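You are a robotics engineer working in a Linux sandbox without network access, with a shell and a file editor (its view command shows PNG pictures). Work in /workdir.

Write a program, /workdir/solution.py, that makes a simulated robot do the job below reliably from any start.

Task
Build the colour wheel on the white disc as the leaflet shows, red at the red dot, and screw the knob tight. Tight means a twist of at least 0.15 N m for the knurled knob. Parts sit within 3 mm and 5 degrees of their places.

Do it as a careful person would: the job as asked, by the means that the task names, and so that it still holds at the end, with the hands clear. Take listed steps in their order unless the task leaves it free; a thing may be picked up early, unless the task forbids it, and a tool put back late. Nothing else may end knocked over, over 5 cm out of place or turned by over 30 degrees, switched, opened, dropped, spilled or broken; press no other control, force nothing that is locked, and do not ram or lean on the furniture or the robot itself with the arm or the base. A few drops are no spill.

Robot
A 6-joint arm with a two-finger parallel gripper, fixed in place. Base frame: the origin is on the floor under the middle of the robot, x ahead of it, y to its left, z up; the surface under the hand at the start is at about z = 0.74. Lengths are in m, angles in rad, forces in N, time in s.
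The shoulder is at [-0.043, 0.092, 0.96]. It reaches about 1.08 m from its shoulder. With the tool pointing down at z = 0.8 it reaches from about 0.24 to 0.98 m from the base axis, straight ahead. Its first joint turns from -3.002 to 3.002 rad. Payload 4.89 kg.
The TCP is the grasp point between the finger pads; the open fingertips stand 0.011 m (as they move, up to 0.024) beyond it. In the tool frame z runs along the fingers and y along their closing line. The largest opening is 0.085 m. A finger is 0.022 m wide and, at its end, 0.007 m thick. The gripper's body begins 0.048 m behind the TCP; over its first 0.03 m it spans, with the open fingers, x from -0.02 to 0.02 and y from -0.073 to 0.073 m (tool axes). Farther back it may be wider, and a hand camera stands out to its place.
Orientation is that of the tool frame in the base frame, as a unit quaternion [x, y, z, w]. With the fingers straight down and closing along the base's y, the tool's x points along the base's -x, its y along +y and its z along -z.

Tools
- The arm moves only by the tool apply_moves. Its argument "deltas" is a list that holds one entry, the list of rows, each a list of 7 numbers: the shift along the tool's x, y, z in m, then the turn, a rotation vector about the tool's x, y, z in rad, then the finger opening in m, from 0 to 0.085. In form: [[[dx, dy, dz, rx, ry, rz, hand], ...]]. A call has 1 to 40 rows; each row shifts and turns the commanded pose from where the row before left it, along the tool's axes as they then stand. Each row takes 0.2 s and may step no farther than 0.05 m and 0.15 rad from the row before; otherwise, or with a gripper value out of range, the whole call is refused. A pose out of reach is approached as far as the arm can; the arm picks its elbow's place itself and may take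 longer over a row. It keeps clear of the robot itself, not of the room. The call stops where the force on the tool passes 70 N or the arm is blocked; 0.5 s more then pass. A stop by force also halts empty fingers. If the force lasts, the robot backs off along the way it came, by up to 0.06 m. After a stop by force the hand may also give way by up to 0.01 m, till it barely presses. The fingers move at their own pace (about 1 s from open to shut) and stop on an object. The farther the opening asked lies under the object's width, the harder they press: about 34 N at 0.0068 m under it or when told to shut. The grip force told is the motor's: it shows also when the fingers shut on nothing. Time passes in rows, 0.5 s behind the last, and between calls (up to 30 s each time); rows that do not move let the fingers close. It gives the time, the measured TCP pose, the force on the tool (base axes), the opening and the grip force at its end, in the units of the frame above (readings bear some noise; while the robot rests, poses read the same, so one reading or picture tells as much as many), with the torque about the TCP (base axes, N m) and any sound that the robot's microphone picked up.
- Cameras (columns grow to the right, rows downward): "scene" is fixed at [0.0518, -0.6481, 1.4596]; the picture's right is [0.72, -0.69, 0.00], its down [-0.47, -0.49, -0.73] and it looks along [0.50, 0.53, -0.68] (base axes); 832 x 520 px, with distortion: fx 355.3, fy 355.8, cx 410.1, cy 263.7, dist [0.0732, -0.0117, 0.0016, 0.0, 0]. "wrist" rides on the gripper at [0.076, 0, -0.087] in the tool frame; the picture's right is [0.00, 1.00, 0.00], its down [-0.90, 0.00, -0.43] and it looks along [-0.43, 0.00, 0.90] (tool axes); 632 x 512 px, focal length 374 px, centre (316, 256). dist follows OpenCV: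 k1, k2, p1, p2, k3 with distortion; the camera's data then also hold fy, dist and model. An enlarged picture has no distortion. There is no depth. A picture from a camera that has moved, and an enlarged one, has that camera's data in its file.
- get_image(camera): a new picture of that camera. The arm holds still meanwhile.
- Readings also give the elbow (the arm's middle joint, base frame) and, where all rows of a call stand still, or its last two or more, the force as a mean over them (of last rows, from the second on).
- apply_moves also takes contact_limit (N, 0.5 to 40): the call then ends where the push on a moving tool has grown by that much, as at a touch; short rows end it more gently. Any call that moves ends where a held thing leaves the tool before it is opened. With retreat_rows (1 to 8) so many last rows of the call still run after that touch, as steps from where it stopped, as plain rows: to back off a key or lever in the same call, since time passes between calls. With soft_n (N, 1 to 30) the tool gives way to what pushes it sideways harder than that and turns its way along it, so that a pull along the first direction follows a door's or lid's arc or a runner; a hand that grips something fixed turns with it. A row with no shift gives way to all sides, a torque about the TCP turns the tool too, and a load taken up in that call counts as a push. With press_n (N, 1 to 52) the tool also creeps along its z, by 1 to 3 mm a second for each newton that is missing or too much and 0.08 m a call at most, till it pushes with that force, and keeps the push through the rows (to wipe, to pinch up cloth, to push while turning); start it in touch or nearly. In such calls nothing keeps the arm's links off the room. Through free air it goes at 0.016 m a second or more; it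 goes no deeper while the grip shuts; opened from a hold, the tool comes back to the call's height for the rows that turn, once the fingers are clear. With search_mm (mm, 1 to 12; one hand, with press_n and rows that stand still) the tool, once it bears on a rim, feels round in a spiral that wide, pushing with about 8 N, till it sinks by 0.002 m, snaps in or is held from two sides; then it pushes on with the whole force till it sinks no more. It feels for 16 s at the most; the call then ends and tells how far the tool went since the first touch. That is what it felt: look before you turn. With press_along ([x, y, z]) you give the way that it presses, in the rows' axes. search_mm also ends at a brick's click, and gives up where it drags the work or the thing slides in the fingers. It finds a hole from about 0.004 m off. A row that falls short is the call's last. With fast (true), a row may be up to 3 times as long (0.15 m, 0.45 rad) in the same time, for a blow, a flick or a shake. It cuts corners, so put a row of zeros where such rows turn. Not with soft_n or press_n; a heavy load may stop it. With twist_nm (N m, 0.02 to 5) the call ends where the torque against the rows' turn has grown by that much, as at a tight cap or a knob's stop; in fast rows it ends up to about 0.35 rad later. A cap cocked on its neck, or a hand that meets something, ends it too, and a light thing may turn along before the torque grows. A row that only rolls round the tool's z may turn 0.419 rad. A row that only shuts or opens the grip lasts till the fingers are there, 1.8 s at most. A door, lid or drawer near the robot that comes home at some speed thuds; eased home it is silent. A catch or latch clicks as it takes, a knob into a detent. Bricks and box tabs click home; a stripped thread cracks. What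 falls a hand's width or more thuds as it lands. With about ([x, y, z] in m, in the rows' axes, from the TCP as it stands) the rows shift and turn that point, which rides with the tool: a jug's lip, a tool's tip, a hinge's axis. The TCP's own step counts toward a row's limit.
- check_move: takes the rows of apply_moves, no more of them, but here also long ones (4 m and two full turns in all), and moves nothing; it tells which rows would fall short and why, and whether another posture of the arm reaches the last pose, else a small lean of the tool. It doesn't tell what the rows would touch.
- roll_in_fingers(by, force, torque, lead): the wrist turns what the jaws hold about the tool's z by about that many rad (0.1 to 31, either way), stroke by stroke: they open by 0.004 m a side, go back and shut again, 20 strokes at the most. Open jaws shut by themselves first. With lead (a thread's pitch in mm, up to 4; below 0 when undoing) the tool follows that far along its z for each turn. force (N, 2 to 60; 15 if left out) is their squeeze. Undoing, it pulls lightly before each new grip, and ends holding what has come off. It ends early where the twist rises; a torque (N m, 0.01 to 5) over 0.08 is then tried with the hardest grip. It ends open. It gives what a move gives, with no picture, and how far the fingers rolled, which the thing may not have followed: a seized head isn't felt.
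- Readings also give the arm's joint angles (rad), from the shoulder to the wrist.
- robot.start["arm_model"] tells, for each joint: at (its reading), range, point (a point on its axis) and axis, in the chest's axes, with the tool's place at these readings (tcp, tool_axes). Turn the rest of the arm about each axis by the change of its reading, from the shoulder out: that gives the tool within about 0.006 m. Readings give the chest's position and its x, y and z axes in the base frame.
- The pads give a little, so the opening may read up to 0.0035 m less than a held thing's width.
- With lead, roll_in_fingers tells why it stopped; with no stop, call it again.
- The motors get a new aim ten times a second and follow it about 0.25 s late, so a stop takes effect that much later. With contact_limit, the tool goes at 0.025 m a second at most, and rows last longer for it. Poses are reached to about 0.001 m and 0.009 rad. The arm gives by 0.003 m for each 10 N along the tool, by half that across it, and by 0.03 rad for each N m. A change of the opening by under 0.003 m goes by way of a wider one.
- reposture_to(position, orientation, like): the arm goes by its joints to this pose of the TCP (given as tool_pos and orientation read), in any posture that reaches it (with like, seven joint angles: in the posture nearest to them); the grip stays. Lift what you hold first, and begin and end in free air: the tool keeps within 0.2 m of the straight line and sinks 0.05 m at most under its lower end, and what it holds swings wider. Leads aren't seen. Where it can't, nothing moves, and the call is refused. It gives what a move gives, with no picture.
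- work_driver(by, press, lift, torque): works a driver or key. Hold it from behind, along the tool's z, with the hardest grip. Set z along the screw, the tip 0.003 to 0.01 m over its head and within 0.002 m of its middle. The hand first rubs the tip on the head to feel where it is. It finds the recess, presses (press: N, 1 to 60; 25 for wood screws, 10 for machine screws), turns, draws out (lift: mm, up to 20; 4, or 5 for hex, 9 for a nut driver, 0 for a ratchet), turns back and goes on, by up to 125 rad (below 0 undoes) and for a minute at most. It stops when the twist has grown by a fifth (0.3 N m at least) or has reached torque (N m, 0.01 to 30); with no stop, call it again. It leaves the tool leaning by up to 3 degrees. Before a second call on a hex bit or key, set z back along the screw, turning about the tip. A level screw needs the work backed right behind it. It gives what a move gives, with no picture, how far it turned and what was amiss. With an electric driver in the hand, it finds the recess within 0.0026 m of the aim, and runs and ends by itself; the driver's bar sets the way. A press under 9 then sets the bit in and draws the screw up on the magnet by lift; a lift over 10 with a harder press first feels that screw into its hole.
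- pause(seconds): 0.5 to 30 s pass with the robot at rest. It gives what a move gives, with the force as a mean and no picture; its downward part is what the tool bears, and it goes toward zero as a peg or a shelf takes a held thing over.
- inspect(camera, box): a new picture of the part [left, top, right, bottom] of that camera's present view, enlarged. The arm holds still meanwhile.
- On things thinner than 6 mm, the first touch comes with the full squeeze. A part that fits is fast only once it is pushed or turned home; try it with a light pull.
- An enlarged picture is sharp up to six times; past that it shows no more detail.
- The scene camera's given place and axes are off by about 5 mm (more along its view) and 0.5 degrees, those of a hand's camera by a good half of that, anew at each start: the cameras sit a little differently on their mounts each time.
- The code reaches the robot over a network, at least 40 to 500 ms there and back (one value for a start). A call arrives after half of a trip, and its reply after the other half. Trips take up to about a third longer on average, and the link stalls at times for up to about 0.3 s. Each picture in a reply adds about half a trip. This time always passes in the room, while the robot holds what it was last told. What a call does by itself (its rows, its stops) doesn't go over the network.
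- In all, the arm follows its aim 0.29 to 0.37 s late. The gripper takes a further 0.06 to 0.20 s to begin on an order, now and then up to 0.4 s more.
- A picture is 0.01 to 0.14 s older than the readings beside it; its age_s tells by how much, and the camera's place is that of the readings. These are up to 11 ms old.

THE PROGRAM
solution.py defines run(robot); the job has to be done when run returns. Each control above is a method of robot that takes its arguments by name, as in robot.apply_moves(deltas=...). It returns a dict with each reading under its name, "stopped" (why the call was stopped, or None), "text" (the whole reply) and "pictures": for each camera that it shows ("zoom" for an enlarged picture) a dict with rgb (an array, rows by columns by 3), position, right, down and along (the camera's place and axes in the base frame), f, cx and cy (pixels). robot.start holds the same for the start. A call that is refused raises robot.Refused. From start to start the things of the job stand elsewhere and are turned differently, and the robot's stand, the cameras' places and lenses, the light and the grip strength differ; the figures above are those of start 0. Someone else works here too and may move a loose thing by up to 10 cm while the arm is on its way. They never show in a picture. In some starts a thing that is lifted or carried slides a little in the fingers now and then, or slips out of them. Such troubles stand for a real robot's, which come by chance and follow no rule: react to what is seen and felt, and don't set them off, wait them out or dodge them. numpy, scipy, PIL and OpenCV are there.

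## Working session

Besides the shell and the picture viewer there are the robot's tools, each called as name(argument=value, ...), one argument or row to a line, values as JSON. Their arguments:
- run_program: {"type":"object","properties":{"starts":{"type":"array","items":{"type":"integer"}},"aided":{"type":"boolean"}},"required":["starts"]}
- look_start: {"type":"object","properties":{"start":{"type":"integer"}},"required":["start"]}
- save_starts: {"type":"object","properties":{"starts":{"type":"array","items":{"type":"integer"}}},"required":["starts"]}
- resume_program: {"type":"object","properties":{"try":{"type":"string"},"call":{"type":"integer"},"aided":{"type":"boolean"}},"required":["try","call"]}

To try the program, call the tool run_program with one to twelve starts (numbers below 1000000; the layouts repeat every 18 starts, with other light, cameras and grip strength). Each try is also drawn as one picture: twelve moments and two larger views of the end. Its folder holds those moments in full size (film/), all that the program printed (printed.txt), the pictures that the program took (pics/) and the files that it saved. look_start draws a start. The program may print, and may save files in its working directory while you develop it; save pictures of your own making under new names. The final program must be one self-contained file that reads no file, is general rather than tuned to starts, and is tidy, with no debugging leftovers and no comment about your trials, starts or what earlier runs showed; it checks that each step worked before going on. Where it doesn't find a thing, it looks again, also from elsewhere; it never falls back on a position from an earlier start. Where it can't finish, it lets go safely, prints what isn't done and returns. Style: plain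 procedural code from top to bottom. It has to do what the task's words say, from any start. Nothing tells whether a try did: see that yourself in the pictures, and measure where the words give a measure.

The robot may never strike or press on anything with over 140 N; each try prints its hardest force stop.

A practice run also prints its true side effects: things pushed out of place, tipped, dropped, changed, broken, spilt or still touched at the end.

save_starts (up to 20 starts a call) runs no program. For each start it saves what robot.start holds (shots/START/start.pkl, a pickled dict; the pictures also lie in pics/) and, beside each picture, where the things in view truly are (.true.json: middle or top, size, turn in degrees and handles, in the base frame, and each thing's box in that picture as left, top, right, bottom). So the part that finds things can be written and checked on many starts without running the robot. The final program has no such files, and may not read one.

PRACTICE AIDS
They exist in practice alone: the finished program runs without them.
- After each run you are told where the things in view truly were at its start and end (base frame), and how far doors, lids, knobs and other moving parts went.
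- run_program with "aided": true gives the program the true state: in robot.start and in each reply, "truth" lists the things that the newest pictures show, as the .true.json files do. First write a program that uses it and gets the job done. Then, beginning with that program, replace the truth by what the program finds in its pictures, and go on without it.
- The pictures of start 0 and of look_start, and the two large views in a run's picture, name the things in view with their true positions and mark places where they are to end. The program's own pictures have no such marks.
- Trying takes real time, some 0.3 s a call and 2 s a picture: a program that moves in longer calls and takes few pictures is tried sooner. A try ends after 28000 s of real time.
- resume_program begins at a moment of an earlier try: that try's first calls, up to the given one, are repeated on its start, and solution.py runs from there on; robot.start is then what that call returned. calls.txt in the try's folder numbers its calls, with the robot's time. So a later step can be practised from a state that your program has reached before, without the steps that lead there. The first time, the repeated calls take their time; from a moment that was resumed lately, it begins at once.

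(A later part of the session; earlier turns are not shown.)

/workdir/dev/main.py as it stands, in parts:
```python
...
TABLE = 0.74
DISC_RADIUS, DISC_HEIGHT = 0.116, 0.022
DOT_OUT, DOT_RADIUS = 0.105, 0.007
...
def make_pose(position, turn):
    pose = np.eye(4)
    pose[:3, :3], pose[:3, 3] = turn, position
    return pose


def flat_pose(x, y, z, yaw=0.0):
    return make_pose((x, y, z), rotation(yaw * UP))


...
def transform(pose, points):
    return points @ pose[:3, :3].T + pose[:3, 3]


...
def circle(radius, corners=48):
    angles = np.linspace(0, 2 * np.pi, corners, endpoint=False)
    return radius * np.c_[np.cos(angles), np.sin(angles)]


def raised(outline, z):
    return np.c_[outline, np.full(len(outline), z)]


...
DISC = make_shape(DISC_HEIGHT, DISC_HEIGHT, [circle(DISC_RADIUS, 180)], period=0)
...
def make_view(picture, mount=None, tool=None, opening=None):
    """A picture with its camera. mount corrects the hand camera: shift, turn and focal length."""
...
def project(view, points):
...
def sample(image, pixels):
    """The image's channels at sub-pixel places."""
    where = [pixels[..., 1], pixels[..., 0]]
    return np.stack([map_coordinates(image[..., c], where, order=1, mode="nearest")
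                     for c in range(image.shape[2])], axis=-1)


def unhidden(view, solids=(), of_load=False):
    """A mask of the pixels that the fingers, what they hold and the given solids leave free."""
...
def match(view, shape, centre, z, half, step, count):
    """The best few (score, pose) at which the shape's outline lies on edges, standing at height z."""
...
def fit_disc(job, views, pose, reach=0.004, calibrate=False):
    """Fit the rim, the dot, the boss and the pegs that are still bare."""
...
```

```bash
cd /workdir; cat dev/p2_vision.py
```

```text
# ---------------------------------------------------------------- the arm and the hand

SHOULDER = np.array([0.06, 0.0, 0.96])
ARM_LENGTH, ARM_SIDE, WRIST_LINK, TOOL_LENGTH = 0.817, 0.134, 0.100, 0.242
ROLL_LIMIT = np.radians(171)
OPEN = 0.085
DOWN = np.diag([-1.0, 1.0, -1.0])


def tip_length(opening):
    """How far the fingertips stand beyond the TCP."""
    return np.interp(opening, [0.02, 0.028, 0.04, 0.052, 0.064, 0.075, 0.085],
                     [0.0242, 0.0237, 0.0224, 0.0203, 0.0178, 0.0145, 0.0106])


def finger_boxes(opening):
    """The fingers and their links as boxes (x0, x1, y0, y1, z0, z1) in the tool frame."""
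    y, tip = opening / 2, tip_length(opening)
    right = [(-0.011, 0.011, y, y + 0.007, tip - 0.038, tip),
             (-0.008, 0.008, y, y + 0.014, tip - 0.042, tip - 0.007),
             (-0.008, 0.008, y, y + 0.032, tip - 0.06, tip - 0.041),
             (-0.018, 0.018, y - 0.008, y + 0.03, -0.075, tip - 0.045)]
    return right + [(x0, x1, -y1, -y0, z0, z1) for x0, x1, y0, y1, z0, z1 in right]


BODY_BOXES = [(-0.02, 0.02, -0.04, 0.04, -0.095, -0.048), (-0.038, 0.038, -0.038, 0.038, -0.24, -0.095),
              (0.06, 0.096, -0.016, 0.016, -0.116, -0.081), (-0.053, -0.03, -0.02, 0.02, -0.12, -0.081)]


def box_corners(box):
    return prism(rectangle(*box[:4]), *box[4:])


def arm_bearing(tool):
    """The angle of the arm's first joint at this pose of the tool."""
    wrist = tool[:3, 3] - TOOL_LENGTH * tool[:3, 2] - SHOULDER
    return np.arctan2(wrist[1], wrist[0]) - np.arcsin(min(1.0, ARM_SIDE / np.hypot(*wrist[:2])))


def spare_reach(tool):
    """How much the arm could still stretch at this pose of the tool."""
    side = heading(arm_bearing(tool) + np.pi / 2)
    link = np.cross(tool[:3, 2], side)
    inner = (tool[:3, 3] - TOOL_LENGTH * tool[:3, 2] - SHOULDER - ARM_SIDE * side
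             - WRIST_LINK * link / np.linalg.norm(link))
    return ARM_LENGTH - np.linalg.norm(inner)


def outward(position):
    return heading(np.arctan2(position[1] - SHOULDER[1], position[0] - SHOULDER[0]))


def lean_of(tool):
    """The rotation vector that takes a tool pointing straight down to this tool's direction."""
    return np.cross(-UP, tool[:3, 2]) / np.sinc(tilt_of(tool) / np.pi)


def roll_of(tool):
    """About the last joint's angle: 0 with the camera on the robot's side of the hand."""
    upright = rotation(-lean_of(tool)) @ tool[:3, :3] @ DOWN
    return wrap(arm_bearing(tool) - np.arctan2(upright[1, 0], upright[0, 0]))


def tool_pose(position, roll, lean=(0.0, 0.0, 0.0)):
    tool = make_pose(position, rotation(lean) @ DOWN)
    tool[:3, :3] = rotation(lean) @ rotation((arm_bearing(tool) - roll) * UP) @ DOWN
    return tool


def within_reach(tool, pivot=None):
    """The pose, leant outward about the pivot by just as much as the arm needs to reach it."""
    pivot = tool[:3, 3] if pivot is None else pivot
    turn = rotation(np.radians(0.5) * np.cross(-UP, outward(pivot)))
    while spare_reach(tool) < 0.003 and tilt_of(tool) < np.radians(50):
        tool = make_pose(pivot - turn @ pivot, turn) @ tool
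    return tool


# ---------------------------------------------------------------- pictures

def make_view(picture, mount=None, tool=None, opening=None):
    """A picture with its camera. mount corrects the hand camera: shift, turn and focal length."""
    axes = Rotation.from_matrix(np.array([picture["right"], picture["down"], picture["along"]]).T)
    rgb = np.asarray(picture["rgb"], np.float32) / 255
    return SimpleNamespace(rgb=rgb, lab=cv2.cvtColor(rgb, cv2.COLOR_RGB2Lab), tool=tool, opening=opening,
                           camera=make_pose(picture["position"], axes.as_matrix()),
                           mount=np.zeros(7) if mount is None else mount,
                           focal=np.array([picture["f"], picture.get("fy", picture["f"])]),
                           centre=np.array([picture["cx"], picture["cy"]]) - 0.5,
                           lens=picture.get("dist", np.zeros(5)), load=None)


def project(view, points):
    camera = view.camera @ make_pose(view.mount[:3], rotation(view.mount[3:6]))
    local = (points - camera[:3, 3]) @ camera[:3, :3]
    x, y = np.moveaxis(local[..., :2] / np.maximum(local[..., 2:], 1e-3), -1, 0)
    k1, k2, p1, p2, k3 = view.lens[:5]
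    rr = np.minimum(x * x + y * y, 4.0)
    scale = 1 + rr * (k1 + rr * (k2 + rr * k3))
    bent = np.stack([x * scale + 2 * p1 * x * y + p2 * (rr + 2 * x * x),
                     y * scale + 2 * p2 * x * y + p1 * (rr + 2 * y * y)], axis=-1)
    return np.clip(bent * view.focal * (1 + view.mount[6]) + view.centre, -1e4, 1e4)


def sample(image, pixels):
    """The image's channels at sub-pixel places."""
    where = [pixels[..., 1], pixels[..., 0]]
    return np.stack([map_coordinates(image[..., c], where, order=1, mode="nearest")
                     for c in range(image.shape[2])], axis=-1)


def unhidden(view, solids=(), of_load=False):
    """A mask of the pixels that the fingers, what they hold and the given solids leave free."""
    solids = list(solids)
    if view.tool is not None:
        depth = tip_length(view.opening) - 0.014 if of_load else np.inf
        solids += [transform(view.tool, box_corners((*box[:5], min(box[5], depth))))
                   for box in finger_boxes(view.opening) + BODY_BOXES[:1]]
    if view.load is not None and not of_load:
        solids += view.load
    mask = np.zeros(view.rgb.shape[:2], np.uint8)
    mask[1:-1, 1:-1] = 1
    for solid in solids:
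        cv2.fillConvexPoly(mask, cv2.convexHull(project(view, solid).round().astype(np.int32)), 0)
    return cv2.erode(mask, np.ones((5, 5), np.uint8))


def from_above(view, centre, z, half, step):
    """The picture laid out on a level square: its grid of points, Lab colours and seen pixels."""
    line = np.arange(-half, half, step)
    x, y = np.meshgrid(centre[0] + line, centre[1] + line)
    grid = np.stack([x, y, np.full_like(x, z)], axis=-1)
    pixels = project(view, grid).astype(np.float32)
    lab = cv2.remap(view.lab, pixels, None, cv2.INTER_LINEAR, borderMode=cv2.BORDER_REPLICATE)
    return grid, lab, cv2.remap(unhidden(view), pixels, None, cv2.INTER_NEAREST)


def match(view, shape, centre, z, half, step, count):
    """The best few (score, pose) at which the shape's outline lies on edges, standing at height z."""
    grid, lab, seen = from_above(view, centre, z + shape.level, half, step)
    lab = cv2.GaussianBlur(lab, (0, 0), 0.8)
    slope = cv2.Sobel(lab, -1, 1, 0, scale=1 / 8) + 1j * cv2.Sobel(lab, -1, 0, 1, scale=1 / 8)
    edges = (slope * slope).sum(axis=-1)  # doubled angles, so that an edge's sign does not count
    strength = np.abs(edges)
    edges *= seen / (np.sqrt(strength * cv2.dilate(strength, np.ones((5, 5)))) + 2.0)

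    length = sum(np.linalg.norm(loop - np.roll(loop, 1, axis=0), axis=1).sum() for loop in shape.outline)
    points, directions = map(np.vstack, zip(*[points_along(loop, length / 45) for loop in shape.outline]))
    points, directions = points[:, :2] @ [1, 1j] / step, directions[:, :2] @ [1, 1j]
    pad, size = int(np.abs(points).max()) + 2, len(grid)
    real, imag = (np.pad(part, pad).astype(np.float32) for part in (edges.real, edges.imag))
    best, best_yaw = np.full((size, size), -1.0, np.float32), np.zeros((size, size))
    for yaw in np.arange(0, shape.period or 0.01, np.radians(5)):
        score = np.zeros_like(best)
        for point, normal in zip(points * np.exp(1j * yaw), -(directions * np.exp(1j * yaw)) ** 2):
            row, column = pad + round(point.imag), pad + round(point.real)
            window = np.s_[row:row + size, column:column + size]
            cv2.scaleAdd(real[window], normal.real / len(points), score, score)
            cv2.scaleAdd(imag[window], normal.imag / len(points), score, score)
        best_yaw[score > best] = yaw
        best = np.maximum(best, score)

    found = []
    for _ in range(count):
        row, column = map(int, np.unravel_index(best.argmax(), best.shape))
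        found.append((float(best[row, column]), flat_pose(*grid[row, column, :2], z, best_yaw[row, column])))
        cv2.circle(best, (column, row), int(0.7 * pad), -1, -1)
    return found


def find_edges(view, shape, pose, mask, reach):
    """For points on the shape's visible edges, the strongest edge in the picture within reach.

    Gives the points (in the shape's frame), their normals and edges (in pixels), and whether an
    edge was there at all.
    """
    hulls = [solid[cv2.convexHull(project(view, transform(pose, solid)).astype(np.float32),
                                  returnPoints=False)[:, 0]] for solid in shape.solids]
    points, directions = map(np.vstack, zip(*[points_along(loop, 0.0025) for loop in shape.loops + hulls]))
    pixels = project(view, transform(pose, points))
    along = project(view, transform(pose, points + 1e-4 * directions)) - pixels
    along /= np.linalg.norm(along, axis=1, keepdims=True) + 1e-9
    keep = sample(mask[..., None], pixels)[:, 0] > 0
    points, pixels, along = points[keep], pixels[keep], along[keep]
    normals = along[:, ::-1] * [1, -1]

    span = max(2.0, reach * view.focal[0] / np.linalg.norm(pose[:3, 3] - view.camera[:3, 3]))
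    offsets = np.arange(-span - 1.5, span + 1.6, 0.5)
    line = pixels[:, None] + offsets[:, None] * normals[:, None]
    profile = sum(sample(view.lab, line + side * along[:, None]) for side in (-1, 0, 1)) / 3
    change = np.linalg.norm(profile[:, 4:] - profile[:, :-4], axis=-1)
    offsets, inner = offsets[3:-3], change[:, 1:-1]
    peaks = inner * ((inner >= change[:, :-2]) & (inner >= change[:, 2:]))
    at = (np.sqrt(peaks) * np.exp(-0.5 * (offsets / span) ** 2)).argmax(axis=1)
    rows = np.arange(len(at))
    before, peak, after = (change[rows, at + k] for k in range(3))
    offset = offsets[at] + 0.25 * np.clip((after - before) / np.maximum(2 * peak - before - after, 1e-6), -1, 1)
    return points, normals, pixels + offset[:, None] * normals, peaks[rows, at] > 3.0


FLAT, ANY = (0, 1, 5), (0, 1, 2, 3, 4, 5)


def fit(views, shape, pose, free=FLAT, reach=0.004, covers=(), of_load=False, calibrate=False):
    """Draw the shape onto the pictures' edges. Gives its pose and the share of edge points that agree.

    free names the shifts (0 to 2) and turns (3 to 5) that may change, in the shape's axes. With
    calibrate, the mount that the views share is fitted too.
    """
    masks = [unhidden(view, covers, of_load) for view in views]
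    free, mount = list(free), views[0].mount
    spread = np.array([0.003] * 3 + [0.05] * 3)[free]
    if calibrate:
        spread = np.r_[spread, [0.003] * 3, [0.005] * 3, 0.001]

    def pose_at(values):
        change = np.zeros(6)
        change[free] = (values * spread)[:len(free)]
        if calibrate:
            mount[:] = (values * spread)[len(free):]
        return pose @ make_pose(change[:3], rotation(change[3:]))

    def misses(values, edges):
        now = pose_at(values)
        return np.concatenate([((project(view, transform(now, points)) - targets) * normals).sum(axis=1)
                               for view, (points, normals, targets, _) in zip(views, edges)])

    values = np.zeros(len(spread))
    for stage in (1.0, 0.7, 0.45, 0.3, 0.15):
        edges = [find_edges(view, shape, pose_at(values), mask, reach * stage)
                 for view, mask in zip(views, masks)]
        present = np.concatenate([found[3] for found in edges])
        if present.sum() < 15:
            return pose, 0.0
        scale = 0.4 + 1.5 * stage ** 2
        values = least_squares(lambda v: np.r_[misses(v, edges)[present], 0.3 * v], values,
                               loss="cauchy", f_scale=scale, max_nfev=15).x
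    agree = present & (np.abs(misses(values, edges)) < 0.8)
    return pose_at(values), float(agree.mean())


def hsv(colours):
    return cv2.cvtColor(np.median(colours, axis=0).astype(np.float32)[None, None], cv2.COLOR_RGB2HSV)[0, 0]


def name_of(view, shape, pose):
    """Which part has this shape and the colour seen at this pose, if any."""
    if shape is not BLOCK:
        top = raised(circle(0.008, 16), shape.height)
        grey = hsv(sample(view.rgb, project(view, transform(pose, top))))[1] < 0.45
        return ("knob" if shape is KNOB else "pointer") if grey else None
    rings = [points_along(raised(BLOCK_OUTLINE * size, BLOCK_HEIGHT), 0.004)[0] for size in (0.4, 0.7, 0.88)]
    colours = sample(view.rgb, project(view, transform(pose, np.vstack(rings))))
    darker = colours[np.argsort(colours.sum(axis=1))[:len(colours) // 3]]  # these are not washed out
    hue, saturation, _ = hsv(darker)
    if min(saturation, hsv(colours)[1]) < 0.25:
        return None
    return min(HUES, key=lambda name: abs(wrap(hue - HUES[name], 360)))
```

```bash
cd /workdir; cat dev/p3_job.py
```

```text
# ---------------------------------------------------------------- moving and looking

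def note(job, reply):
    """Take over the readings of a reply."""
    job.tool = make_pose(reply["tool_pos"], Rotation.from_quat(reply["orientation"]).as_matrix())
    job.width, job.reply = reply["width"], reply
    return reply["stopped"]


def waypoints(start, end, step):
    """Poses on the straight way between two poses of the tool, with the wrist inside its range."""
    rolls, leans = np.array([roll_of(start), roll_of(end)]), np.array([lean_of(start), lean_of(end)])
    way = end[:3, 3] - start[:3, 3]
    swing = abs(wrap(arm_bearing(end) - arm_bearing(start)) - (rolls[1] - rolls[0]))
    count = int(max(np.linalg.norm(way) / step, (swing + np.linalg.norm(leans[1] - leans[0])) / 0.12)) + 1
    between = [tool_pose(start[:3, 3] + share * way, [1 - share, share] @ rolls, [1 - share, share] @ leans)
               for share in np.arange(1, count) / count]
    return [within_reach(pose) for pose in between] + [end]


def move(job, *targets, step=0.04, still=0, **options):
    """Go through the poses, from where the tool is measured to be. Gives the reason for a stop."""
    rows, last = [], job.tool
    for target in targets:
        for pose in waypoints(last, target, step):
            turn = Rotation.from_matrix(last[:3, :3].T @ pose[:3, :3]).as_rotvec()
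            way = pose[:3, 3] - last[:3, 3]
            count = int(max(np.linalg.norm(turn) / 0.148, np.linalg.norm(way) / 0.049)) + 1
            for k in range(count):
                axes = last[:3, :3] @ rotation(turn * k / count)
                rows.append([*(way @ axes / count).tolist(), *(turn / count).tolist(), job.opening])
            last = pose
    rows += [[0.0] * 6 + [job.opening]] * still
    for first in range(0, len(rows), 40):
        stopped = note(job, job.robot.apply_moves(deltas=[rows[first:first + 40]], **options))
        if stopped:
            return stopped
    return None


def set_fingers(job, opening):
    job.opening = float(np.clip(opening, 0.0, OPEN))
    move(job, still=2)


def align(job, target, tolerance=0.0005):
    """Work off the small error with which the arm comes to rest."""
    for _ in range(4):
        if gap(job.tool, target) < tolerance and abs(job.tool[2, 3] - target[2, 3]) < 0.0015:
            return
        if move(job, target, still=1):
            return


def rise(job, z):
    """Lift the tool straight up to at least this height."""
    if job.tool[2, 3] < z - 0.002:
        move(job, within_reach(shifted(job.tool, (z - job.tool[2, 3]) * UP)), step=0.015)


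def travel(job, target):
    """Take the hand to a pose: up clear of everything on the table, across and down."""
    z = job.table + 0.105
    if gap(job.tool, target) > 0.03 or abs(roll_of(job.tool) - roll_of(target)) > 0.3:
        rise(job, z)
        if target[2, 3] < z:
            move(job, within_reach(shifted(target, (z - target[2, 3]) * UP)))
    move(job, target, step=0.04 if target[2, 3] >= z else 0.015, still=1)


def bodies(name, pose):
    """Convex solids that make up a part at this pose."""
    if name == "pointer":
        solids = [prism(arm[:, :2], 0, ARM_HEIGHT) for arm in POINTER.outline]
        solids.append(prism(circle(HUB_RADIUS, 12), 0, HUB_HEIGHT))
    else:
        solids = [prism(circle(KNOB_RADIUS, 12), 0, KNOB_HEIGHT)] if name == "knob" else BLOCK.solids
    return [transform(pose, solid) for solid in solids]


def look(job):
    picture = job.robot.get_image(camera="wrist")["pictures"]["wrist"]
    view = make_view(picture, job.mount, job.tool, job.width)
    if job.holding:
        view.load = bodies(job.holding, job.tool @ job.grip)
    return view


def look_at(job, point, height, roll=0.0):
    """A picture from this height over the table, with the point in its free upper middle."""
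    position = np.array([point[0], point[1], job.table + height - 0.087])
    position += tool_pose(position, roll)[:3, 0] * (0.33 * (height - 0.02) - 0.076)
    radius = np.hypot(*(position - SHOULDER)[:2])
    position += outward(position) * (np.clip(radius, 0.33, 0.87) - radius)
    if not job.holding:
        job.opening = OPEN
    travel(job, within_reach(tool_pose(position, roll)))
    return look(job)


# ---------------------------------------------------------------- finding the disc

def fit_disc(job, views, pose, reach=0.004, calibrate=False):
    """Fit the rim, the dot, the boss and the pegs that are still bare."""
    solids = [transform(seat_in_disc(name), PEG) for name in HUES if name not in job.fitted]
    if "pointer" not in job.fitted:
        solids.append(prism(circle(BOSS_RADIUS, 24), DISC_HEIGHT, BOSS_TOP))
    dot = raised(circle(DOT_RADIUS, 24) + [DOT_OUT, 0], DISC_HEIGHT)
    shape = make_shape(DISC_HEIGHT, DISC_HEIGHT, [circle(DISC_RADIUS, 180)], [dot], solids)
    covers = [solid for name in job.fitted for solid in bodies(name, pose @ seat_in_disc(name))]
    return fit(views, shape, pose, FLAT, reach, covers, calibrate=calibrate)


def disc_in(job, view, centre):
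    """The disc's pose if the view shows it near this place, else None."""
    score, pose = match(view, DISC, centre, job.table, 0.28, 0.002, 1)[0]
    ring = raised(circle(DOT_OUT + 0.003, 360), DISC_HEIGHT)
    pixels = project(view, transform(pose, ring))
    colours = sample(view.rgb, pixels)
    redness = (colours[:, 0] - colours[:, 1] - np.abs(colours[:, 1] - colours[:, 2])
               ) * sample(unhidden(view)[..., None], pixels)[:, 0]
    redness = sum(np.roll(redness, shift) for shift in range(-3, 4)) / 7
    if score < 0.45 or redness.max() < 0.15:
        return None
    pose, agreement = fit_disc(job, [view], pose @ flat_pose(0, 0, 0, np.radians(redness.argmax())))
    return pose if agreement > 0.5 else None


def disc_guesses(job):
    """Places at which to look for the disc: its last one, what the fixed camera shows, then all round."""
    if job.disc is not None:
        yield job.disc[:3, 3]
    scene = make_view(job.robot.get_image(camera="scene")["pictures"]["scene"])
    for score, pose in match(scene, DISC, (0.3, 0.0), job.table, 1.0, 0.004, 3):
        if score > 0.4 and 0.35 < np.hypot(*(pose[:3, 3] - SHOULDER)[:2]) < 1.0:
            yield pose[:3, 3]
    for bearing in np.radians([30, 5, -20, -45, 55, 80]):
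        yield SHOULDER + 0.7 * heading(bearing)


def find_disc(job):
    for place in disc_guesses(job):
        for roll in (0.0, 1.2):
            view = look_at(job, place, 0.34, roll)
            pose = disc_in(job, view, place)
            if pose is not None:
                job.disc = pose
                return view
    raise RuntimeError("the disc was not found")


def view_disc(job, roll=0.0):
    """A close picture of the whole disc, whose pose is brought up to date from it."""
    for _ in range(3):
        view = look_at(job, job.disc[:3, 3], 0.25, roll)
        pose, agreement = fit_disc(job, [view], job.disc)
        if agreement > 0.7:
            job.disc = pose
            return view
        find_disc(job)
    raise RuntimeError("the disc could not be measured")


def touch_down(job, point, z):
    """The height at which the shut fingers meet what is expected at this point and height."""
    job.opening = 0.0
    goal = tool_pose((point[0], point[1], z + tip_length(0.0)), 0.0)
    travel(job, shifted(goal, 0.02 * UP))
    align(job, shifted(goal, 0.02 * UP), 0.001)
    touched = move(job, shifted(goal, -0.015 * UP), step=0.0015, contact_limit=2.0)
    height = job.tool[2, 3] - tip_length(0.0) + 0.0003
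    rise(job, z + 0.06)
    return height if touched else None


def calibrate(job):
    """Find how the hand camera sits on its mount, from pictures of the disc from several sides."""
    for _ in range(3):
        views = [find_disc(job)]
        views += [look_at(job, job.disc[:3, 3], height, roll)
                  for height, roll in ((0.25, -1.7), (0.21, 0.0), (0.25, 1.7))]
        pose, agreement = fit_disc(job, views, job.disc, reach=0.012, calibrate=True)
        if agreement > 0.7:
            job.disc = pose
            return
        job.mount[:] = 0
    raise RuntimeError("the hand camera could not be calibrated on the disc")


# ---------------------------------------------------------------- finding the loose parts

def parts_in(job, view, centre, half, wanted):
    """The wanted parts that the view shows lying flat on the table, as {name: pose}."""
    found = {}
    for shape, step, count, least in ((BLOCK, 0.0017, 12, 0.5), (POINTER, 0.0015, 3, 0.35), (KNOB, 0.001, 8, 0.45)):
        if not any(SHAPES[name] is shape for name in wanted):
            continue
        for score, pose in match(view, shape, centre, job.table, half, step, count):
            if score < least or gap(pose, job.disc) < DISC_RADIUS or behind_leaflet(job, pose):
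                continue
            pose, agreement = fit([view], shape, pose, FLAT if shape.period else (0, 1), 0.003)
            name = name_of(view, shape, pose)
            if agreement > 0.6 and name in wanted and name not in found:
                found[name] = pose
    return found


def find_leaflet(job, view):
    """Points on the leaflet's leaning face, found from its white foot behind the disc."""
    grid, lab, seen = from_above(view, job.disc[:3, 3], job.table, 0.5, 0.003)
    radius = np.linalg.norm(grid - job.disc[:3, 3], axis=-1)
    table = np.median(lab[(seen > 0) & (radius > 0.14) & (radius < 0.3)], axis=0)
    paper = ((seen > 0) & (radius > DISC_RADIUS + 0.018) & (lab[..., 0] > table[0] + 8)
             & (np.hypot(lab[..., 1], lab[..., 2]) < 0.75 * np.hypot(*table[1:])))
    _, labels, stats, _ = cv2.connectedComponentsWithStats(paper.astype(np.uint8))
    paper &= stats[labels, cv2.CC_STAT_AREA] > 400
    if not paper.any():
        return None
    back = (grid[paper & (radius < radius[paper].min() + 0.04)] - job.disc[:3, 3]).mean(axis=0)
    frame = flat_pose(*job.disc[:3, 3], np.arctan2(back[1], back[0]))
    depth, side, _ = transform(np.linalg.inv(frame), grid[paper]).T
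    front = np.percentile(depth[np.abs(side) < 0.2], 0.5)
    side = side[np.abs(depth - front) < 0.06]
    return SimpleNamespace(frame=frame, front=front, left=side.max(), right=side.min())


def behind_leaflet(job, pose):
    if job.leaflet is None:
        return False
    depth, side, _ = transform(np.linalg.inv(job.leaflet.frame), pose[:3, 3])
    return depth > job.leaflet.front and job.leaflet.right < side < job.leaflet.left


def stations(job):
    """Places round the disc from which to look over the table."""
    ahead = outward(job.disc[:3, 3])
    left = np.cross(UP, ahead)
    for forward, side in ((-0.06, 0), (0, -0.25), (-0.06, 0.25), (-0.25, -0.15), (-0.25, 0.15), (0.1, -0.3)):
        yield job.disc[:3, 3] + forward * ahead + side * left


def survey(job):
    """Note where the parts lie, and where the leaflet stands."""
    for place in stations(job):
        view = look_at(job, place, 0.42)
        job.leaflet = job.leaflet or find_leaflet(job, view)
        job.loose.update(parts_in(job, view, place, 0.42, [name for name in PARTS if name not in job.loose]))
        if len(job.loose) == len(PARTS):
            break
    job.area = cv2.convexHull(np.float32([pose[:2, 3] for pose in [job.disc, *job.loose.values()]]))


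def fallen_part(job, views, name, centre):
    """The pose of a part that lies tilted or on other things near this place, or None."""
    shape, best, best_agreement = SHAPES[name], None, 0.55
    for height in (0.0, 0.008, 0.016, 0.024, 0.032, 0.04):
        for _, pose in match(views[0], shape, centre, job.table + height, 0.15, 0.0015, 6):
            if name_of(views[0], shape, pose) != name:
                continue
            for reach in (0.01, 0.004):
                pose, agreement = fit(views, shape, pose, ANY, reach)
            if agreement > best_agreement and all(name_of(view, shape, pose) == name for view in views):
                best, best_agreement = pose, agreement
    return best


def locate(job, name):
    """Look for a loose part anew: round its last place, then over the whole table."""
    last = job.loose.pop(name, None)
    others = [other for other in PARTS if other not in job.fitted]
    places = [(last[:3, 3], 0.28)] if last is not None else []
    for place, height in places + [(place, 0.38) for place in stations(job)]:
        views = []
        for roll in (0.0, 1.4):
            views.append(look_at(job, place, height, roll))
            job.loose.update(parts_in(job, views[-1], place, height, others))
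            if name in job.loose:
                return
        pose = fallen_part(job, views, name, place)
        if pose is not None:
            job.loose[name] = pose
            return
    raise RuntimeError(f"the {name} part was not found")


# ---------------------------------------------------------------- choosing a grip

def obstacles(job, skip):
    """Points on the tops of everything on the table but the named part."""
    tops = [raised(circle(radius, 90), DISC_HEIGHT) for radius in np.arange(0.026, 0.117, 0.01)]
    tops += [raised(circle(BOSS_RADIUS, 12), BOSS_TOP), raised(circle(0.003, 4), STUD_TOP)]
    tops += [transform(seat_in_disc(name), PEG) for name in HUES]
    points = [transform(job.disc, np.vstack(tops))]
    poses = {**job.loose, **{name: job.disc @ seat_in_disc(name) for name in job.fitted}}
    for name, pose in poses.items():
        if name != skip:
            for solid in bodies(name, pose):
                top = solid[len(solid) // 2:]
                points += [points_along(top, 0.004)[0], points_along((top + top.mean(axis=0)) / 2, 0.006)[0], top]
    if job.leaflet:
        depth, side = np.meshgrid(np.arange(0, 0.135, 0.006), np.arange(job.leaflet.right, job.leaflet.left, 0.012))
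        face = np.c_[job.leaflet.front + depth.ravel(), side.ravel(), 2 * depth.ravel()]
        points.append(transform(job.leaflet.frame, face))
    return np.vstack(points)


def clearance(tool, opening, points):
    """The least distance between the hand and the points, negative where it would hit them."""
    local = transform(np.linalg.inv(tool), points)[:, None]
    local = local[np.linalg.norm(local[:, 0], axis=1) < 0.26]
    boxes = np.array(finger_boxes(opening) + BODY_BOXES)
    outside = np.maximum(boxes[:, ::2] - local, local - boxes[:, 1::2])
    distance = np.linalg.norm(np.maximum(outside, 0), axis=-1) + np.minimum(outside.max(axis=-1), 0)
    return distance.min(initial=0.1)


def holds(name):
    """Ways to take hold of a part: (cost, middle, yaw, width, opening, fingertips' height, exact).

    An exact hold leaves the part square in the hand; the others serve only to move it.
    """
    if name == "knob":
        return [(0, (0, 0), yaw, 0.0275, 0.040, 0.003, True) for yaw in np.arange(12) * np.pi / 6]
    if name == "pointer":
        return [(k % 2 * 0.3, (0, 0), k * np.pi / 3, 0.022, 0.034, 0.0058, True) for k in range(6)]
    ways = []
    for flip in (0, np.pi):
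        ways += [(abs(x) * 50, (x, 0), flip, BLOCK_WIDTH, 0.063, 0.004, True) for x in (0, -0.008, 0.008)]
        for skew in np.radians([0, -8, 8, -16, 16]):
            ways.append((1 + 4 * abs(skew), (0, 0), flip + skew, BLOCK_WIDTH, 0.078, 0.002, False))
            ways += [(1.5 + 4 * abs(skew), (-0.0054 * side, 0.013), flip - side * np.radians(67.5) + skew,
                      0.068, OPEN, 0.002, False) for side in (-1, 1)]
    return ways


def grip_pose(pose, way, lean):
    """The tool's pose for a hold, leant about the fingers' closing line."""
    _, middle, yaw, width, _, low, _ = way
    tips = flat_pose(*middle, low + 0.011 * abs(np.sin(lean)), yaw) @ flat_pose(0.01 * np.sin(lean), 0, 0)
    axes = DOWN @ rotation((0, -lean, 0))
    return pose @ tips @ make_pose(-tip_length(width) * axes[:, 2], axes)


def seat_goal(job, name, grip, shift=(0.0, 0.0, 0.0)):
    """The tool's pose that puts a part, held so, in its place (or this far from it)."""
    seat, period = shifted(job.disc @ seat_in_disc(name), shift), SHAPES[name].period or np.pi / 18
    turns = np.arange(0, 2 * np.pi - 0.01, period)
    goals = [seat @ flat_pose(0, 0, 0, turn) @ np.linalg.inv(grip) for turn in turns]
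    return within_reach(min(goals, key=lambda goal: abs(roll_of(goal))), seat[:3, 3] + 0.004 * UP)


def plan_grip(job, name):
    """The best hold for a loose part: its way and lean, and whether it can go straight to its place."""
    pose, points, plans = job.loose[name], obstacles(job, name), []
    flat = pose[2, 3] < job.table + 0.002 and tilt_of(pose) < 0.04
    for way in holds(name):
        sign = np.sign(heading(yaw_of(pose) + way[2]) @ outward(pose[:3, 3]))
        for lean in sign * np.radians(np.arange(0, 46, 3)):
            tool = grip_pose(pose, way, lean)
            if spare_reach(tool) > 0.003:
                break
        else:
            continue
        if abs(roll_of(tool)) > ROLL_LIMIT - 0.3 * abs(lean) or (name, way[1:3]) in job.failed:
            continue
        seat_roll = abs(roll_of(seat_goal(job, name, np.linalg.inv(tool) @ pose)))
        direct = way[6] and flat and lean == 0 and seat_roll < ROLL_LIMIT
        room = clearance(tool, way[4], points)
        cost = (way[0] + 3 * abs(lean) + 0.1 * abs(roll_of(tool)) + (0.1 * seat_roll if direct else 2)
                + 20 * max(0, 0.012 - room) + 1500 * max(0, 0.002 - room))
        plans.append((cost, way, lean, direct))
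    if not plans:
        raise RuntimeError(f"the {name} part lies out of the hand's reach")
    return min(plans, key=lambda plan: plan[0])[1:]


# ---------------------------------------------------------------- picking up and setting down

def still_held(job):
    """Whether the part is still between the fingers; if not, it counts as loose about where it fell."""
    if job.holding and job.width < job.held_width - 0.006:
        print(f"the {job.holding} part slipped out of the fingers")
        job.loose[job.holding], job.holding = job.tool @ job.grip, None
    return job.holding is not None


def let_go(job):
    set_fingers(job, job.width + 0.009)
    job.holding = None


def pick_up(job, name):
    """Grip a loose part where a last look shows it. Gives whether the hold is fit for assembly.

    Afterwards job.holding tells whether anything was gripped at all.
    """
    way, lean, direct = plan_grip(job, name)
    shape, pose = SHAPES[name], job.loose[name]
    job.opening = OPEN
    travel(job, within_reach(shifted(grip_pose(pose, way, lean), 0.04 * UP)))
    view = look(job)
    pose, agreement = fit([view], shape, pose, FLAT if shape.period else (0, 1), 0.006)
    if agreement < 0.6 or name_of(view, shape, pose) != name:
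        locate(job, name)
        return False
    job.loose[name] = pose

    goal = grip_pose(pose, way, lean)
    above = within_reach(shifted(goal, 0.017 * UP))
    job.opening = way[4]
    move(job, above, step=0.012, still=2)
    align(job, above, 0.0008)
    blocked = move(job, goal, step=0.004, contact_limit=5.0)
    if not blocked:
        align(job, goal, 0.0008)
        set_fingers(job, way[3] - 0.012)
    if blocked or not -0.004 < job.width - way[3] < (0.0025 if direct else 0.014):
        print(f"the fingers did not get hold of the {name} part")
        set_fingers(job, way[4])
        job.failed.append((name, way[1:3]))
        locate(job, name)
        return False
    job.holding, job.held_width = name, job.width
    job.grip = np.linalg.inv(job.tool) @ job.loose.pop(name)
    if direct:
        job.grip[1, 3] = 0.0  # the fingers have centred it
    job.failed.clear()
    return direct


def free_spot(job):
    """A pose of the tool that sets the held part down flat, clear of the rest and in easy reach."""
    part, points = job.tool @ job.grip, obstacles(job, job.holding)
    level = rotation(np.cross(part[:3, 2], UP) / np.sinc(tilt_of(part) / np.pi)) @ part[:3, :3]
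    upright = tilt_of(make_pose(part[:3, 3], level) @ np.linalg.inv(job.grip)) < 0.1
    turn = np.copysign(0.7, roll_of(job.tool)) if upright else 0.0
    spots = []
    for x in np.arange(job.area[..., 0].min(), job.area[..., 0].max(), 0.02):
        for y in np.arange(job.area[..., 1].min(), job.area[..., 1].max(), 0.02):
            spot = np.array([x, y, job.table])
            inside = cv2.pointPolygonTest(job.area, (float(x), float(y)), True) > -0.02
            if inside and 0.42 < np.hypot(*(spot - SHOULDER)[:2]) < 0.88:
                room = np.linalg.norm(points[:, :2] - spot[:2], axis=1).min()
                spots.append((np.linalg.norm(spot - part[:3, 3]) + 15 * max(0, 0.07 - room), x, y))
    goals = []
    for cost, x, y in sorted(spots)[:40]:
        swing = np.cross(outward(part[:3, 3]), outward((x, y)))[2] + turn
        goal = make_pose((x, y, job.table), rotation(swing * UP) @ level) @ np.linalg.inv(job.grip)
        cost += 60 * max(0, 0.008 - clearance(goal, job.width + 0.01, points))
        goals.append((cost + (abs(roll_of(goal)) > ROLL_LIMIT - 0.3 * tilt_of(goal)), goal))
    return min(goals, key=lambda goal: goal[0])[1]


def carry(job, goal):
    """Take the held part to a pose over the table, as low as the things on the way allow."""
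    points = obstacles(job, job.holding)
    z = max(job.tool[2, 3], goal[2, 3]) + 0.012
    for z in np.arange(z, z + 0.1, 0.01):
        ends = [within_reach(shifted(pose, (z - pose[2, 3]) * UP)) for pose in (job.tool, goal)]
        clear = True
        for tool in waypoints(*ends, 0.015):
            load = np.vstack(bodies(job.holding, tool @ job.grip))
            near = np.linalg.norm(points[:, :2] - (tool @ job.grip)[:2, 3], axis=1) < 0.06
            clear = (clear and clearance(tool, job.width, points) > 0.01
                     and points[near, 2].max(initial=job.table) < load[:, 2].min() - 0.01)
        if clear:
            break
    for end, step in zip(ends, (0.012, 0.03)):
        if move(job, end, step=step):
            set_fingers(job, job.opening)
        if not still_held(job):
            return


def set_aside(job):
    """Lay the held part on a free spot of the table, to be gripped afresh."""
    name, goal = job.holding, free_spot(job)
    carry(job, goal)
    if still_held(job):
        move(job, shifted(goal, -0.012 * UP), step=0.004, contact_limit=4.0)
        job.loose[name] = flat_pose(*(job.tool @ job.grip)[:2, 3], job.table, yaw_of(job.tool @ job.grip))
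        let_go(job)
    locate(job, name)


# ---------------------------------------------------------------- putting parts in their places

def bring_to_seat(job, name, height):
    """Carry the held part to this height over its place; a block goes round the stud, not over it."""
    goal = seat_goal(job, name, job.grip, height * UP)
    rise(job, goal[2, 3])
    if not still_held(job):
        return
    targets, centre = [goal], job.disc[:3, 3]
    start, end = ((pose[:3, 3] - centre) * [1, 1, 0] for pose in (job.tool, goal))
    way = (start - end) / max(np.linalg.norm(start - end), 1e-6)
    if name in HUES and -2 * end @ way > 0.03 and np.linalg.norm(start - end) > 0.03:
        entry = end - 2 * (end @ way) * way
        first, last = np.arctan2(entry[1], entry[0]), np.arctan2(end[1], end[0])
        angles = first + wrap(last - first) * np.arange(5) / 5
        targets = [within_reach(tool_pose(centre * [1, 1, 0] + PEG_OUT * heading(angle) + goal[2, 3] * UP,
                                          roll_of(goal))) for angle in angles] + targets
    if move(job, *targets, step=0.03, still=1):
        set_fingers(job, job.opening)


def check_hold(job, view):
    """Measure how the part sits in the fingers now. Gives whether it can still be put in so."""
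    shape = SHAPES[job.holding]
    pose, agreement = fit([view], shape, job.tool @ job.grip, FLAT if shape.period else (0, 1), of_load=True)
    if agreement > 0.7:
        job.grip = np.linalg.inv(job.tool) @ pose
    return agreement > 0.7


def hover(job, name, height):
    """Bring the part over its place and measure both there. Gives whether all is set to put it in."""
    for _ in range(3):
        bring_to_seat(job, name, height)
        if not still_held(job):
            return False
        view = look(job)
        if not check_hold(job, view):
            return False
        view.load = bodies(name, job.tool @ job.grip)
        pose, agreement = fit_disc(job, [view], job.disc)
        if agreement > 0.65:
            job.disc = pose
            return True
        find_disc(job)
    return False


def height_over_seat(job, name):
    return (job.tool @ job.grip)[2, 3] - (job.disc @ seat_in_disc(name))[2, 3]


def feel_down(job, name):
    """Let the hand feel round for the opening on whose rim the part bears."""
    rows = [[0.0] * 6 + [job.opening]] * 5
    note(job, job.robot.apply_moves(deltas=[rows], press_n=7.0, search_mm=3.5))


def put_in(job, name):
    """Lower the held part onto its peg or the stud and let go. Gives whether it went down."""
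    if name in HUES:
        rim, rest, height = PEG_HEIGHT, 0.0012, 0.028
    else:
        rim = STUD_TOP - seat_in_disc(name)[2, 3]
        rest, height = (0.0015 if name == "pointer" else rim - 0.004), rim + 0.012
    for attempt in range(3):
        if not hover(job, name, height):
            return False
        if name in HUES:  # come in from a little outside, where the neighbours leave more room
            out = (job.disc @ seat_in_disc(name))[:3, 1] * 0.004
            move(job, seat_goal(job, name, job.grip, out + 0.019 * UP), step=0.005)
            move(job, seat_goal(job, name, job.grip, out + 0.012 * UP), step=0.003, contact_limit=4.0)
        if name not in HUES or not job.reply["stopped"]:
            align(job, seat_goal(job, name, job.grip, (rim + 0.003) * UP))
            move(job, seat_goal(job, name, job.grip, -0.002 * UP), step=0.002, contact_limit=7.0)
        if not still_held(job):
            return False
        if rest < height_over_seat(job, name) < rim + 0.002 and (attempt or name not in HUES):
            feel_down(job, name)
        if still_held(job) and height_over_seat(job, name) < rest:
            let_go(job)
            return True
    return False


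def offset_from_seat(job, name, views):
    """How far (distance, angle) the views show a part to be from its place, or None if it is not there."""
    shape, seat = SHAPES[name], job.disc @ seat_in_disc(name)
    top = make_shape(shape.height, shape.level, [loop[:, :2] for loop in shape.outline])
    pose, agreement = fit(views, top, seat, FLAT if shape.period else (0, 1), 0.004)
    if agreement < 0.55 or name_of(views[0], shape, pose) != name:
        return None
    return gap(pose, seat), abs(wrap(yaw_of(pose) - yaw_of(seat)))


def sits_well(job, name, view):
    offset = offset_from_seat(job, name, [view])
    return offset is not None and offset[0] < 0.0022 and offset[1] < np.radians(3.5)


def fit_part(job, name):
    """Get one part from the table into its place, whatever goes amiss on the way."""
    for _ in range(12):
        if name not in job.loose:
            locate(job, name)
        direct = pick_up(job, name)
        if not job.holding:
            continue
        if direct and put_in(job, name):
            if name == "knob":
                return
            job.fitted.append(name)
            if sits_well(job, name, view_disc(job)):
                return
            print(f"the {name} part does not sit in its place")
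            job.fitted.remove(name)
            job.loose[name] = job.disc @ seat_in_disc(name)
        if still_held(job):
            set_aside(job)
        else:
            locate(job, name)
    raise RuntimeError(f"the {name} part could not be put in its place")


def tighten(job):
    """Run the knob down the thread and twist it tight."""
    for _ in range(5):
        reply = job.robot.roll_in_fingers(by=25.0, torque=0.25, lead=1.0)
        note(job, reply)
        if reply["stopped"]:
            break
    job.opening = job.width
    job.fitted.append("knob")


def run(robot):
    job = SimpleNamespace(robot=robot, table=TABLE, mount=np.zeros(7), opening=OPEN, holding=None, grip=None,
                          held_width=0.0, disc=None, leaflet=None, area=None, loose={}, fitted=[], failed=[])
    note(job, robot.start)
    calibrate(job)
    survey(job)
    for name in PARTS:
        fit_part(job, name)
    tighten(job)
    view = view_disc(job)
    print([(name, offset_from_seat(job, name, [view])) for name in PARTS])
```

```bash
cd /workdir; cat dev/hooks.py; cat dev/t_mask.py; cat dev/mm.py; cat dev/base.py
```

```text
# ======== development hooks
import pickle as _pk, time as _time
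_L=[]; _J=[None]
def _fmt(v):
    if isinstance(v,np.ndarray) and v.shape==(4,4): return '<%.1f %.1f %.1f y%.1f t%.1f>'%(*(v[:3,3]*1000),np.degrees(yaw_of(v)),np.degrees(tilt_of(v)))
    if isinstance(v,np.ndarray): return str(np.round(v,4)) if v.size<9 else 'arr'
    if isinstance(v,(float,np.floating)): return '%.4f'%v
    if isinstance(v,(tuple,list)): return '('+', '.join(_fmt(a) for a in v)+')'
    if isinstance(v,dict): return '{'+', '.join(k+':'+_fmt(a) for k,a in v.items())+'}'
    if isinstance(v,SimpleNamespace): return 'V%d'%v.n if hasattr(v,'n') else ('leaflet '+_fmt(vars(v)) if hasattr(v,'front') else '.')
    return str(v)[:150]
_depth=[0]
def _trace(name,pre=False):
    f=globals()[name]
    def g(*a,**k):
        if pre: print('  '*_depth[0]+'>',name,_fmt([x for x in a if isinstance(x,(str,float))]),'t=%.0f'%_J[0].reply['time'] if _J[0] else '')
        _depth[0]+=1
        try: r=f(*a,**k)
        finally: _depth[0]-=1
        if not pre or r is not None: print('  '*_depth[0]+name,_fmt([x for x in a if isinstance(x,(str,float))]),'=',_fmt(r))
        return r
    globals()[name]=g
for _n in 'calibrate survey fit_part pick_up put_in set_aside locate find_disc tighten feel_down'.split(): _trace(_n,True)
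for _n in 'disc_in parts_in find_leaflet fallen_part plan_grip free_spot offset_from_seat touch_down'.split(): _trace(_n)
_note=note
def note(job,reply):
    _J[0]=job; r=_note(job,reply)
    extra=[l for l in reply['text'].split('\n') if not l.startswith(('time','tool_pos','orient','ft_','mean force','width','grasp_f','joint','elbow','chest','stopped in'))]
    if r or extra: print('  '*_depth[0]+'! t=%.0f'%reply['time'],_fmt(job.tool),'F',reply['ft_force'],'w',reply['width'],(r or '')[:110],extra)
    return r
_look=look
def look(job):
    v=_look(job); v.n=len(_L)
    _L.append(dict(rgb=cv2.imencode('.png',(v.rgb*255).round().astype(np.uint8))[1],**{k:getattr(v,k) for k in('tool','opening','camera','focal','centre','lens','load')},mount=job.mount.copy(),
        holding=job.holding,grip=None if job.grip is None else job.grip.copy(),disc=job.disc,fitted=list(job.fitted),loose=dict(job.loose),truth=job.reply.get('truth')))
    return v
_fit=fit
def fit(views,shape,pose,*a,**k):
    p,ag=_fit(views,shape,pose,*a,**k)
    import sys; who=sys._getframe(1).f_code.co_name
    if who not in('parts_in','fallen_part','offset_from_seat'):
        d=np.linalg.inv(pose)@p
        print('  '*_depth[0]+'fit',who,_fmt(views),_fmt(p),'d',np.round(d[:3,3]*1000,1),np.round(np.degrees(Rotation.from_matrix(d[:3,:3]).as_rotvec()),1),'ag %.2f'%ag, np.round(views[0].mount*1000,1) if k.get('calibrate') else '')
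    return p,ag
_let_go=let_go
def let_go(job):
    print('  '*_depth[0]+'let_go',_fmt(np.linalg.inv(job.disc@seat_in_disc(job.holding))@job.tool@job.grip),job.reply['ft_force'],'tool tilt %.1f roll %.0f'%(np.degrees(tilt_of(job.tool)),np.degrees(roll_of(job.tool)))); _let_go(job)
_run=run
def run(robot):
    t0=_time.process_time()
    try: _run(robot)
    finally:
        _pk.dump(_L,open('views.pkl','wb')); print('cpu %.0f'%(_time.process_time()-t0),'pictures',len(_L))
exec(open('dev/main.py').read())
import pickle,time
ims=[]
x=np.load('dev/x1.npy'); mount=np.r_[x[:6],0]
L=pickle.load(open('runs/004_start16/log.pkl','rb'))
job=SimpleNamespace(table=TABLE,fitted=[],disc=None,leaflet=None)
def mk(l,m): return make_view(l['pic'],m,make_pose(l['r']['tool_pos'],Rotation.from_quat(l['r']['orientation']).as_matrix()),l['r']['width'])
m=np.zeros(7); V=[mk(l,m) for l in L if l['tag']=='disc']
t=time.time(); p=disc_in(job,V[0],(.74,.3)); print(p,time.time()-t)
t=time.time(); p,ag=fit_disc(job,V[:4],p,reach=.012,calibrate=True); print(p[:3,3],np.degrees(yaw_of(p)),ag,m*1000,time.time()-t)
for v in V: q,ag=fit_disc(job,[v],p); print((q[:3,3]-p[:3,3])*1000,np.degrees(yaw_of(q)),ag)
job.disc=p; print(find_leaflet(job,V[0]))
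t=time.time(); print({k:(v[:2,3],np.degrees(yaw_of(v))) for k,v in parts_in(job,V[2],(.74,.3),.42,PARTS).items()},time.time()-t)
for l in [l for l in L if l['tag']=='fingers'][::2]:
    v=mk(l,m); im=(v.rgb**.6*255).astype(np.uint8)[...,::-1].copy(); cv2.drawContours(im,cv2.findContours(unhidden(v),cv2.RETR_LIST,1)[0],-1,(0,255,0),1); ims.append(im)
cv2.imwrite('dev/a.png',np.hstack(ims))
for l in L[1:8]:
    T=make_pose(l['r']['tool_pos'],Rotation.from_quat(l['r']['orientation']).as_matrix()); q=l['r']['joint angles']
    print(q,arm_bearing(T),roll_of(T),spare_reach(T),.817-np.sqrt(.425**2+.392**2+2*.425*.392*np.cos(q[3])))
import sys,cv2,numpy as np
out=sys.argv[1]; nc=int(sys.argv[2]); w=int(sys.argv[3]); fs=sys.argv[4:]
ims=[]
for f in fs:
    im=cv2.imread(f); h=int(w*0.81); sc=min(w/im.shape[1],h/im.shape[0]); im=cv2.resize(im,None,fx=sc,fy=sc,interpolation=cv2.INTER_AREA if sc<1 else cv2.INTER_CUBIC)
    c=np.zeros((h,w,3),np.uint8); c[:im.shape[0],:im.shape[1]]=im[:h,:w]; cv2.putText(c,'/'.join(f.replace('/pics','').split('/')[-2:])[-32:],(4,14),0,0.45,(0,255,255),1); ims.append(c)
while len(ims)%nc: ims.append(ims[0]*0)
cv2.imwrite(out,np.vstack([np.hstack(ims[i:i+nc]) for i in range(0,len(ims),nc)]))
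import numpy as np, cv2, pickle
from scipy.spatial.transform import Rotation as Rot
def pose(r): return np.array(r['tool_pos']), Rot.from_quat(r['orientation']).as_matrix()
def down(yaw, tilt=0):
    c,s=np.cos(yaw),np.sin(yaw)
    R=np.array([[-c,-s,0],[-s,c,0],[0,0,-1.]])
    return R@Rot.from_rotvec([0,-tilt,0]).as_matrix()
def rows_to(p0,R0,p1,R1,hand,step=0.045,ang=0.14):
    rv=Rot.from_matrix(R0.T@R1).as_rotvec()
    n=max(1,int(np.ceil(max(np.linalg.norm(p1-p0)/step,np.linalg.norm(rv)/ang))))
    rows=[];R=R0
    for i in range(n):
        rows.append([*map(float,R.T@(p1-p0)/n),*map(float,rv/n),float(hand)]); R=R@Rot.from_rotvec(rv/n).as_matrix()
    return rows
class S: log=[]
def init(robot):
    S.r=robot.start; S.p,S.R=pose(S.r)
def rep(tag=''):
    p1,R1=pose(S.r)
    print(tag,np.round(S.p,4),'err',np.round((p1-S.p)*1000,1),'rot',np.round(1000*Rot.from_matrix(R1@S.R.T).as_rotvec(),1),S.r['stopped'],'t',S.r['time'],'F',S.r['ft_force'],'w',S.r['width'],S.r['grasp_force'])
def go(robot,p,R,hand,step=0.045,still=0,**k):
    p=np.array(p,float)
    rows=rows_to(S.p,S.R,p,R,hand,step)+[[0,0,0,0,0,0,hand]]*still
    for i in range(0,len(rows),40):
        S.r=robot.apply_moves(deltas=[rows[i:i+40]],**k)
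    S.p,S.R=p,R
    rep('go')
    if S.r['stopped']: S.p,S.R=pose(S.r)
    return S.r
def snap(robot,tag,box=None,camera='wrist'):
    r=robot.inspect(camera=camera,box=box) if box else robot.get_image(camera=camera)
    pic=r['pictures']['zoom' if box else camera]
    S.log.append(dict(tag=tag,pic=pic,r={k:v for k,v in S.r.items() if k!='pictures'},keys=list(r)))
    return pic
def dump(): pickle.dump(S.log,open('log.pkl','wb'))
```

```bash
cd /workdir; cat > dev/t1.py <<'E'
exec(open('dev/main.py').read())
import pickle,time
L=pickle.load(open('runs/004_start16/log.pkl','rb'))
print([ (l['tag'],l['r']['tool_pos']) for l in L])
job=SimpleNamespace(table=TABLE,fitted=[],disc=None,leaflet=None)
def mk(l,m): return make_view(l['pic'],m,make_pose(l['r']['tool_pos'],Rotation.from_quat(l['r']['orientation']).as_matrix()),l['r']['width'])
m=np.zeros(7); V=[mk(l,m) for l in L if l['tag']=='disc']
for view in V:
    score,pose=match(view,DISC,(.74,.3),TABLE,.28,.002,1)[0]
    ring = raised(circle(DOT_OUT + 0.003, 360), DISC_HEIGHT)
    pixels = project(view, transform(pose, ring))
    colours = sample(view.rgb, pixels)
    redness = (colours[:, 0] - colours[:, 1] - np.abs(colours[:, 1] - colours[:, 2])) * sample(unhidden(view)[..., None], pixels)[:, 0]
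    redness = sum(np.roll(redness, shift) for shift in range(-3, 4)) / 7
    p,ag=fit_disc(job, [view], pose @ flat_pose(0, 0, 0, np.radians(redness.argmax())))
    print(score,pose[:3,3],redness.max(),redness.argmax()-360,p[:3,3],ag)
E
python3 dev/t1.py
```

```text
[('leaf', [0.4817, 0.2946, 0.9936]), ('disc', [0.7444, 0.2973, 0.9298]), ('disc', [0.7504, 0.2921, 0.9007]), ('disc', [0.7359, 0.3054, 0.8993]), ('disc', [0.7434, 0.2995, 0.8696]), ('disc', [0.7427, 0.3, 0.8501]), ('disc', [0.7431, 0.2994, 0.8501]), ('stud', [0.7431, 0.2994, 0.8501]), ('fingers', [0.5616, 0.3588, 0.7858]), ('fingers', [0.5603, 0.3605, 0.7852]), ('fingers', [0.561, 0.3599, 0.7846]), ('fingers', [0.56, 0.3605, 0.7855]), ('fingers', [0.5596, 0.3601, 0.7846]), ('fingers', [0.5596, 0.3605, 0.7851])]
0.6700758337974548 [0.746 0.3   0.74 ] 0.5536172 -129 [0.74377376 0.29885711 0.74      ] 0.3175287356321839
0.5823875069618225 [0.742 0.302 0.74 ] 0.538102 -128 [0.74123029 0.30140135 0.74      ] 0.19290780141843972
0.5648347735404968 [0.744 0.298 0.74 ] 0.5417619 -128 [0.74295466 0.29953877 0.74      ] 0.26099290780141843
0.42834123969078064 [0.742 0.296 0.74 ] 0.5548982 -129 [0.74277986 0.29556507 0.74      ] 0.26959247648902823
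0.37693095207214355 [0.748 0.302 0.74 ] 0.52086717 -128 [0.74794807 0.30129938 0.74      ] 0.2375601926163724
0.36518868803977966 [0.74  0.304 0.74 ] 0.48455745 -127 [0.74080597 0.30358876 0.74      ] 0.2202572347266881
```

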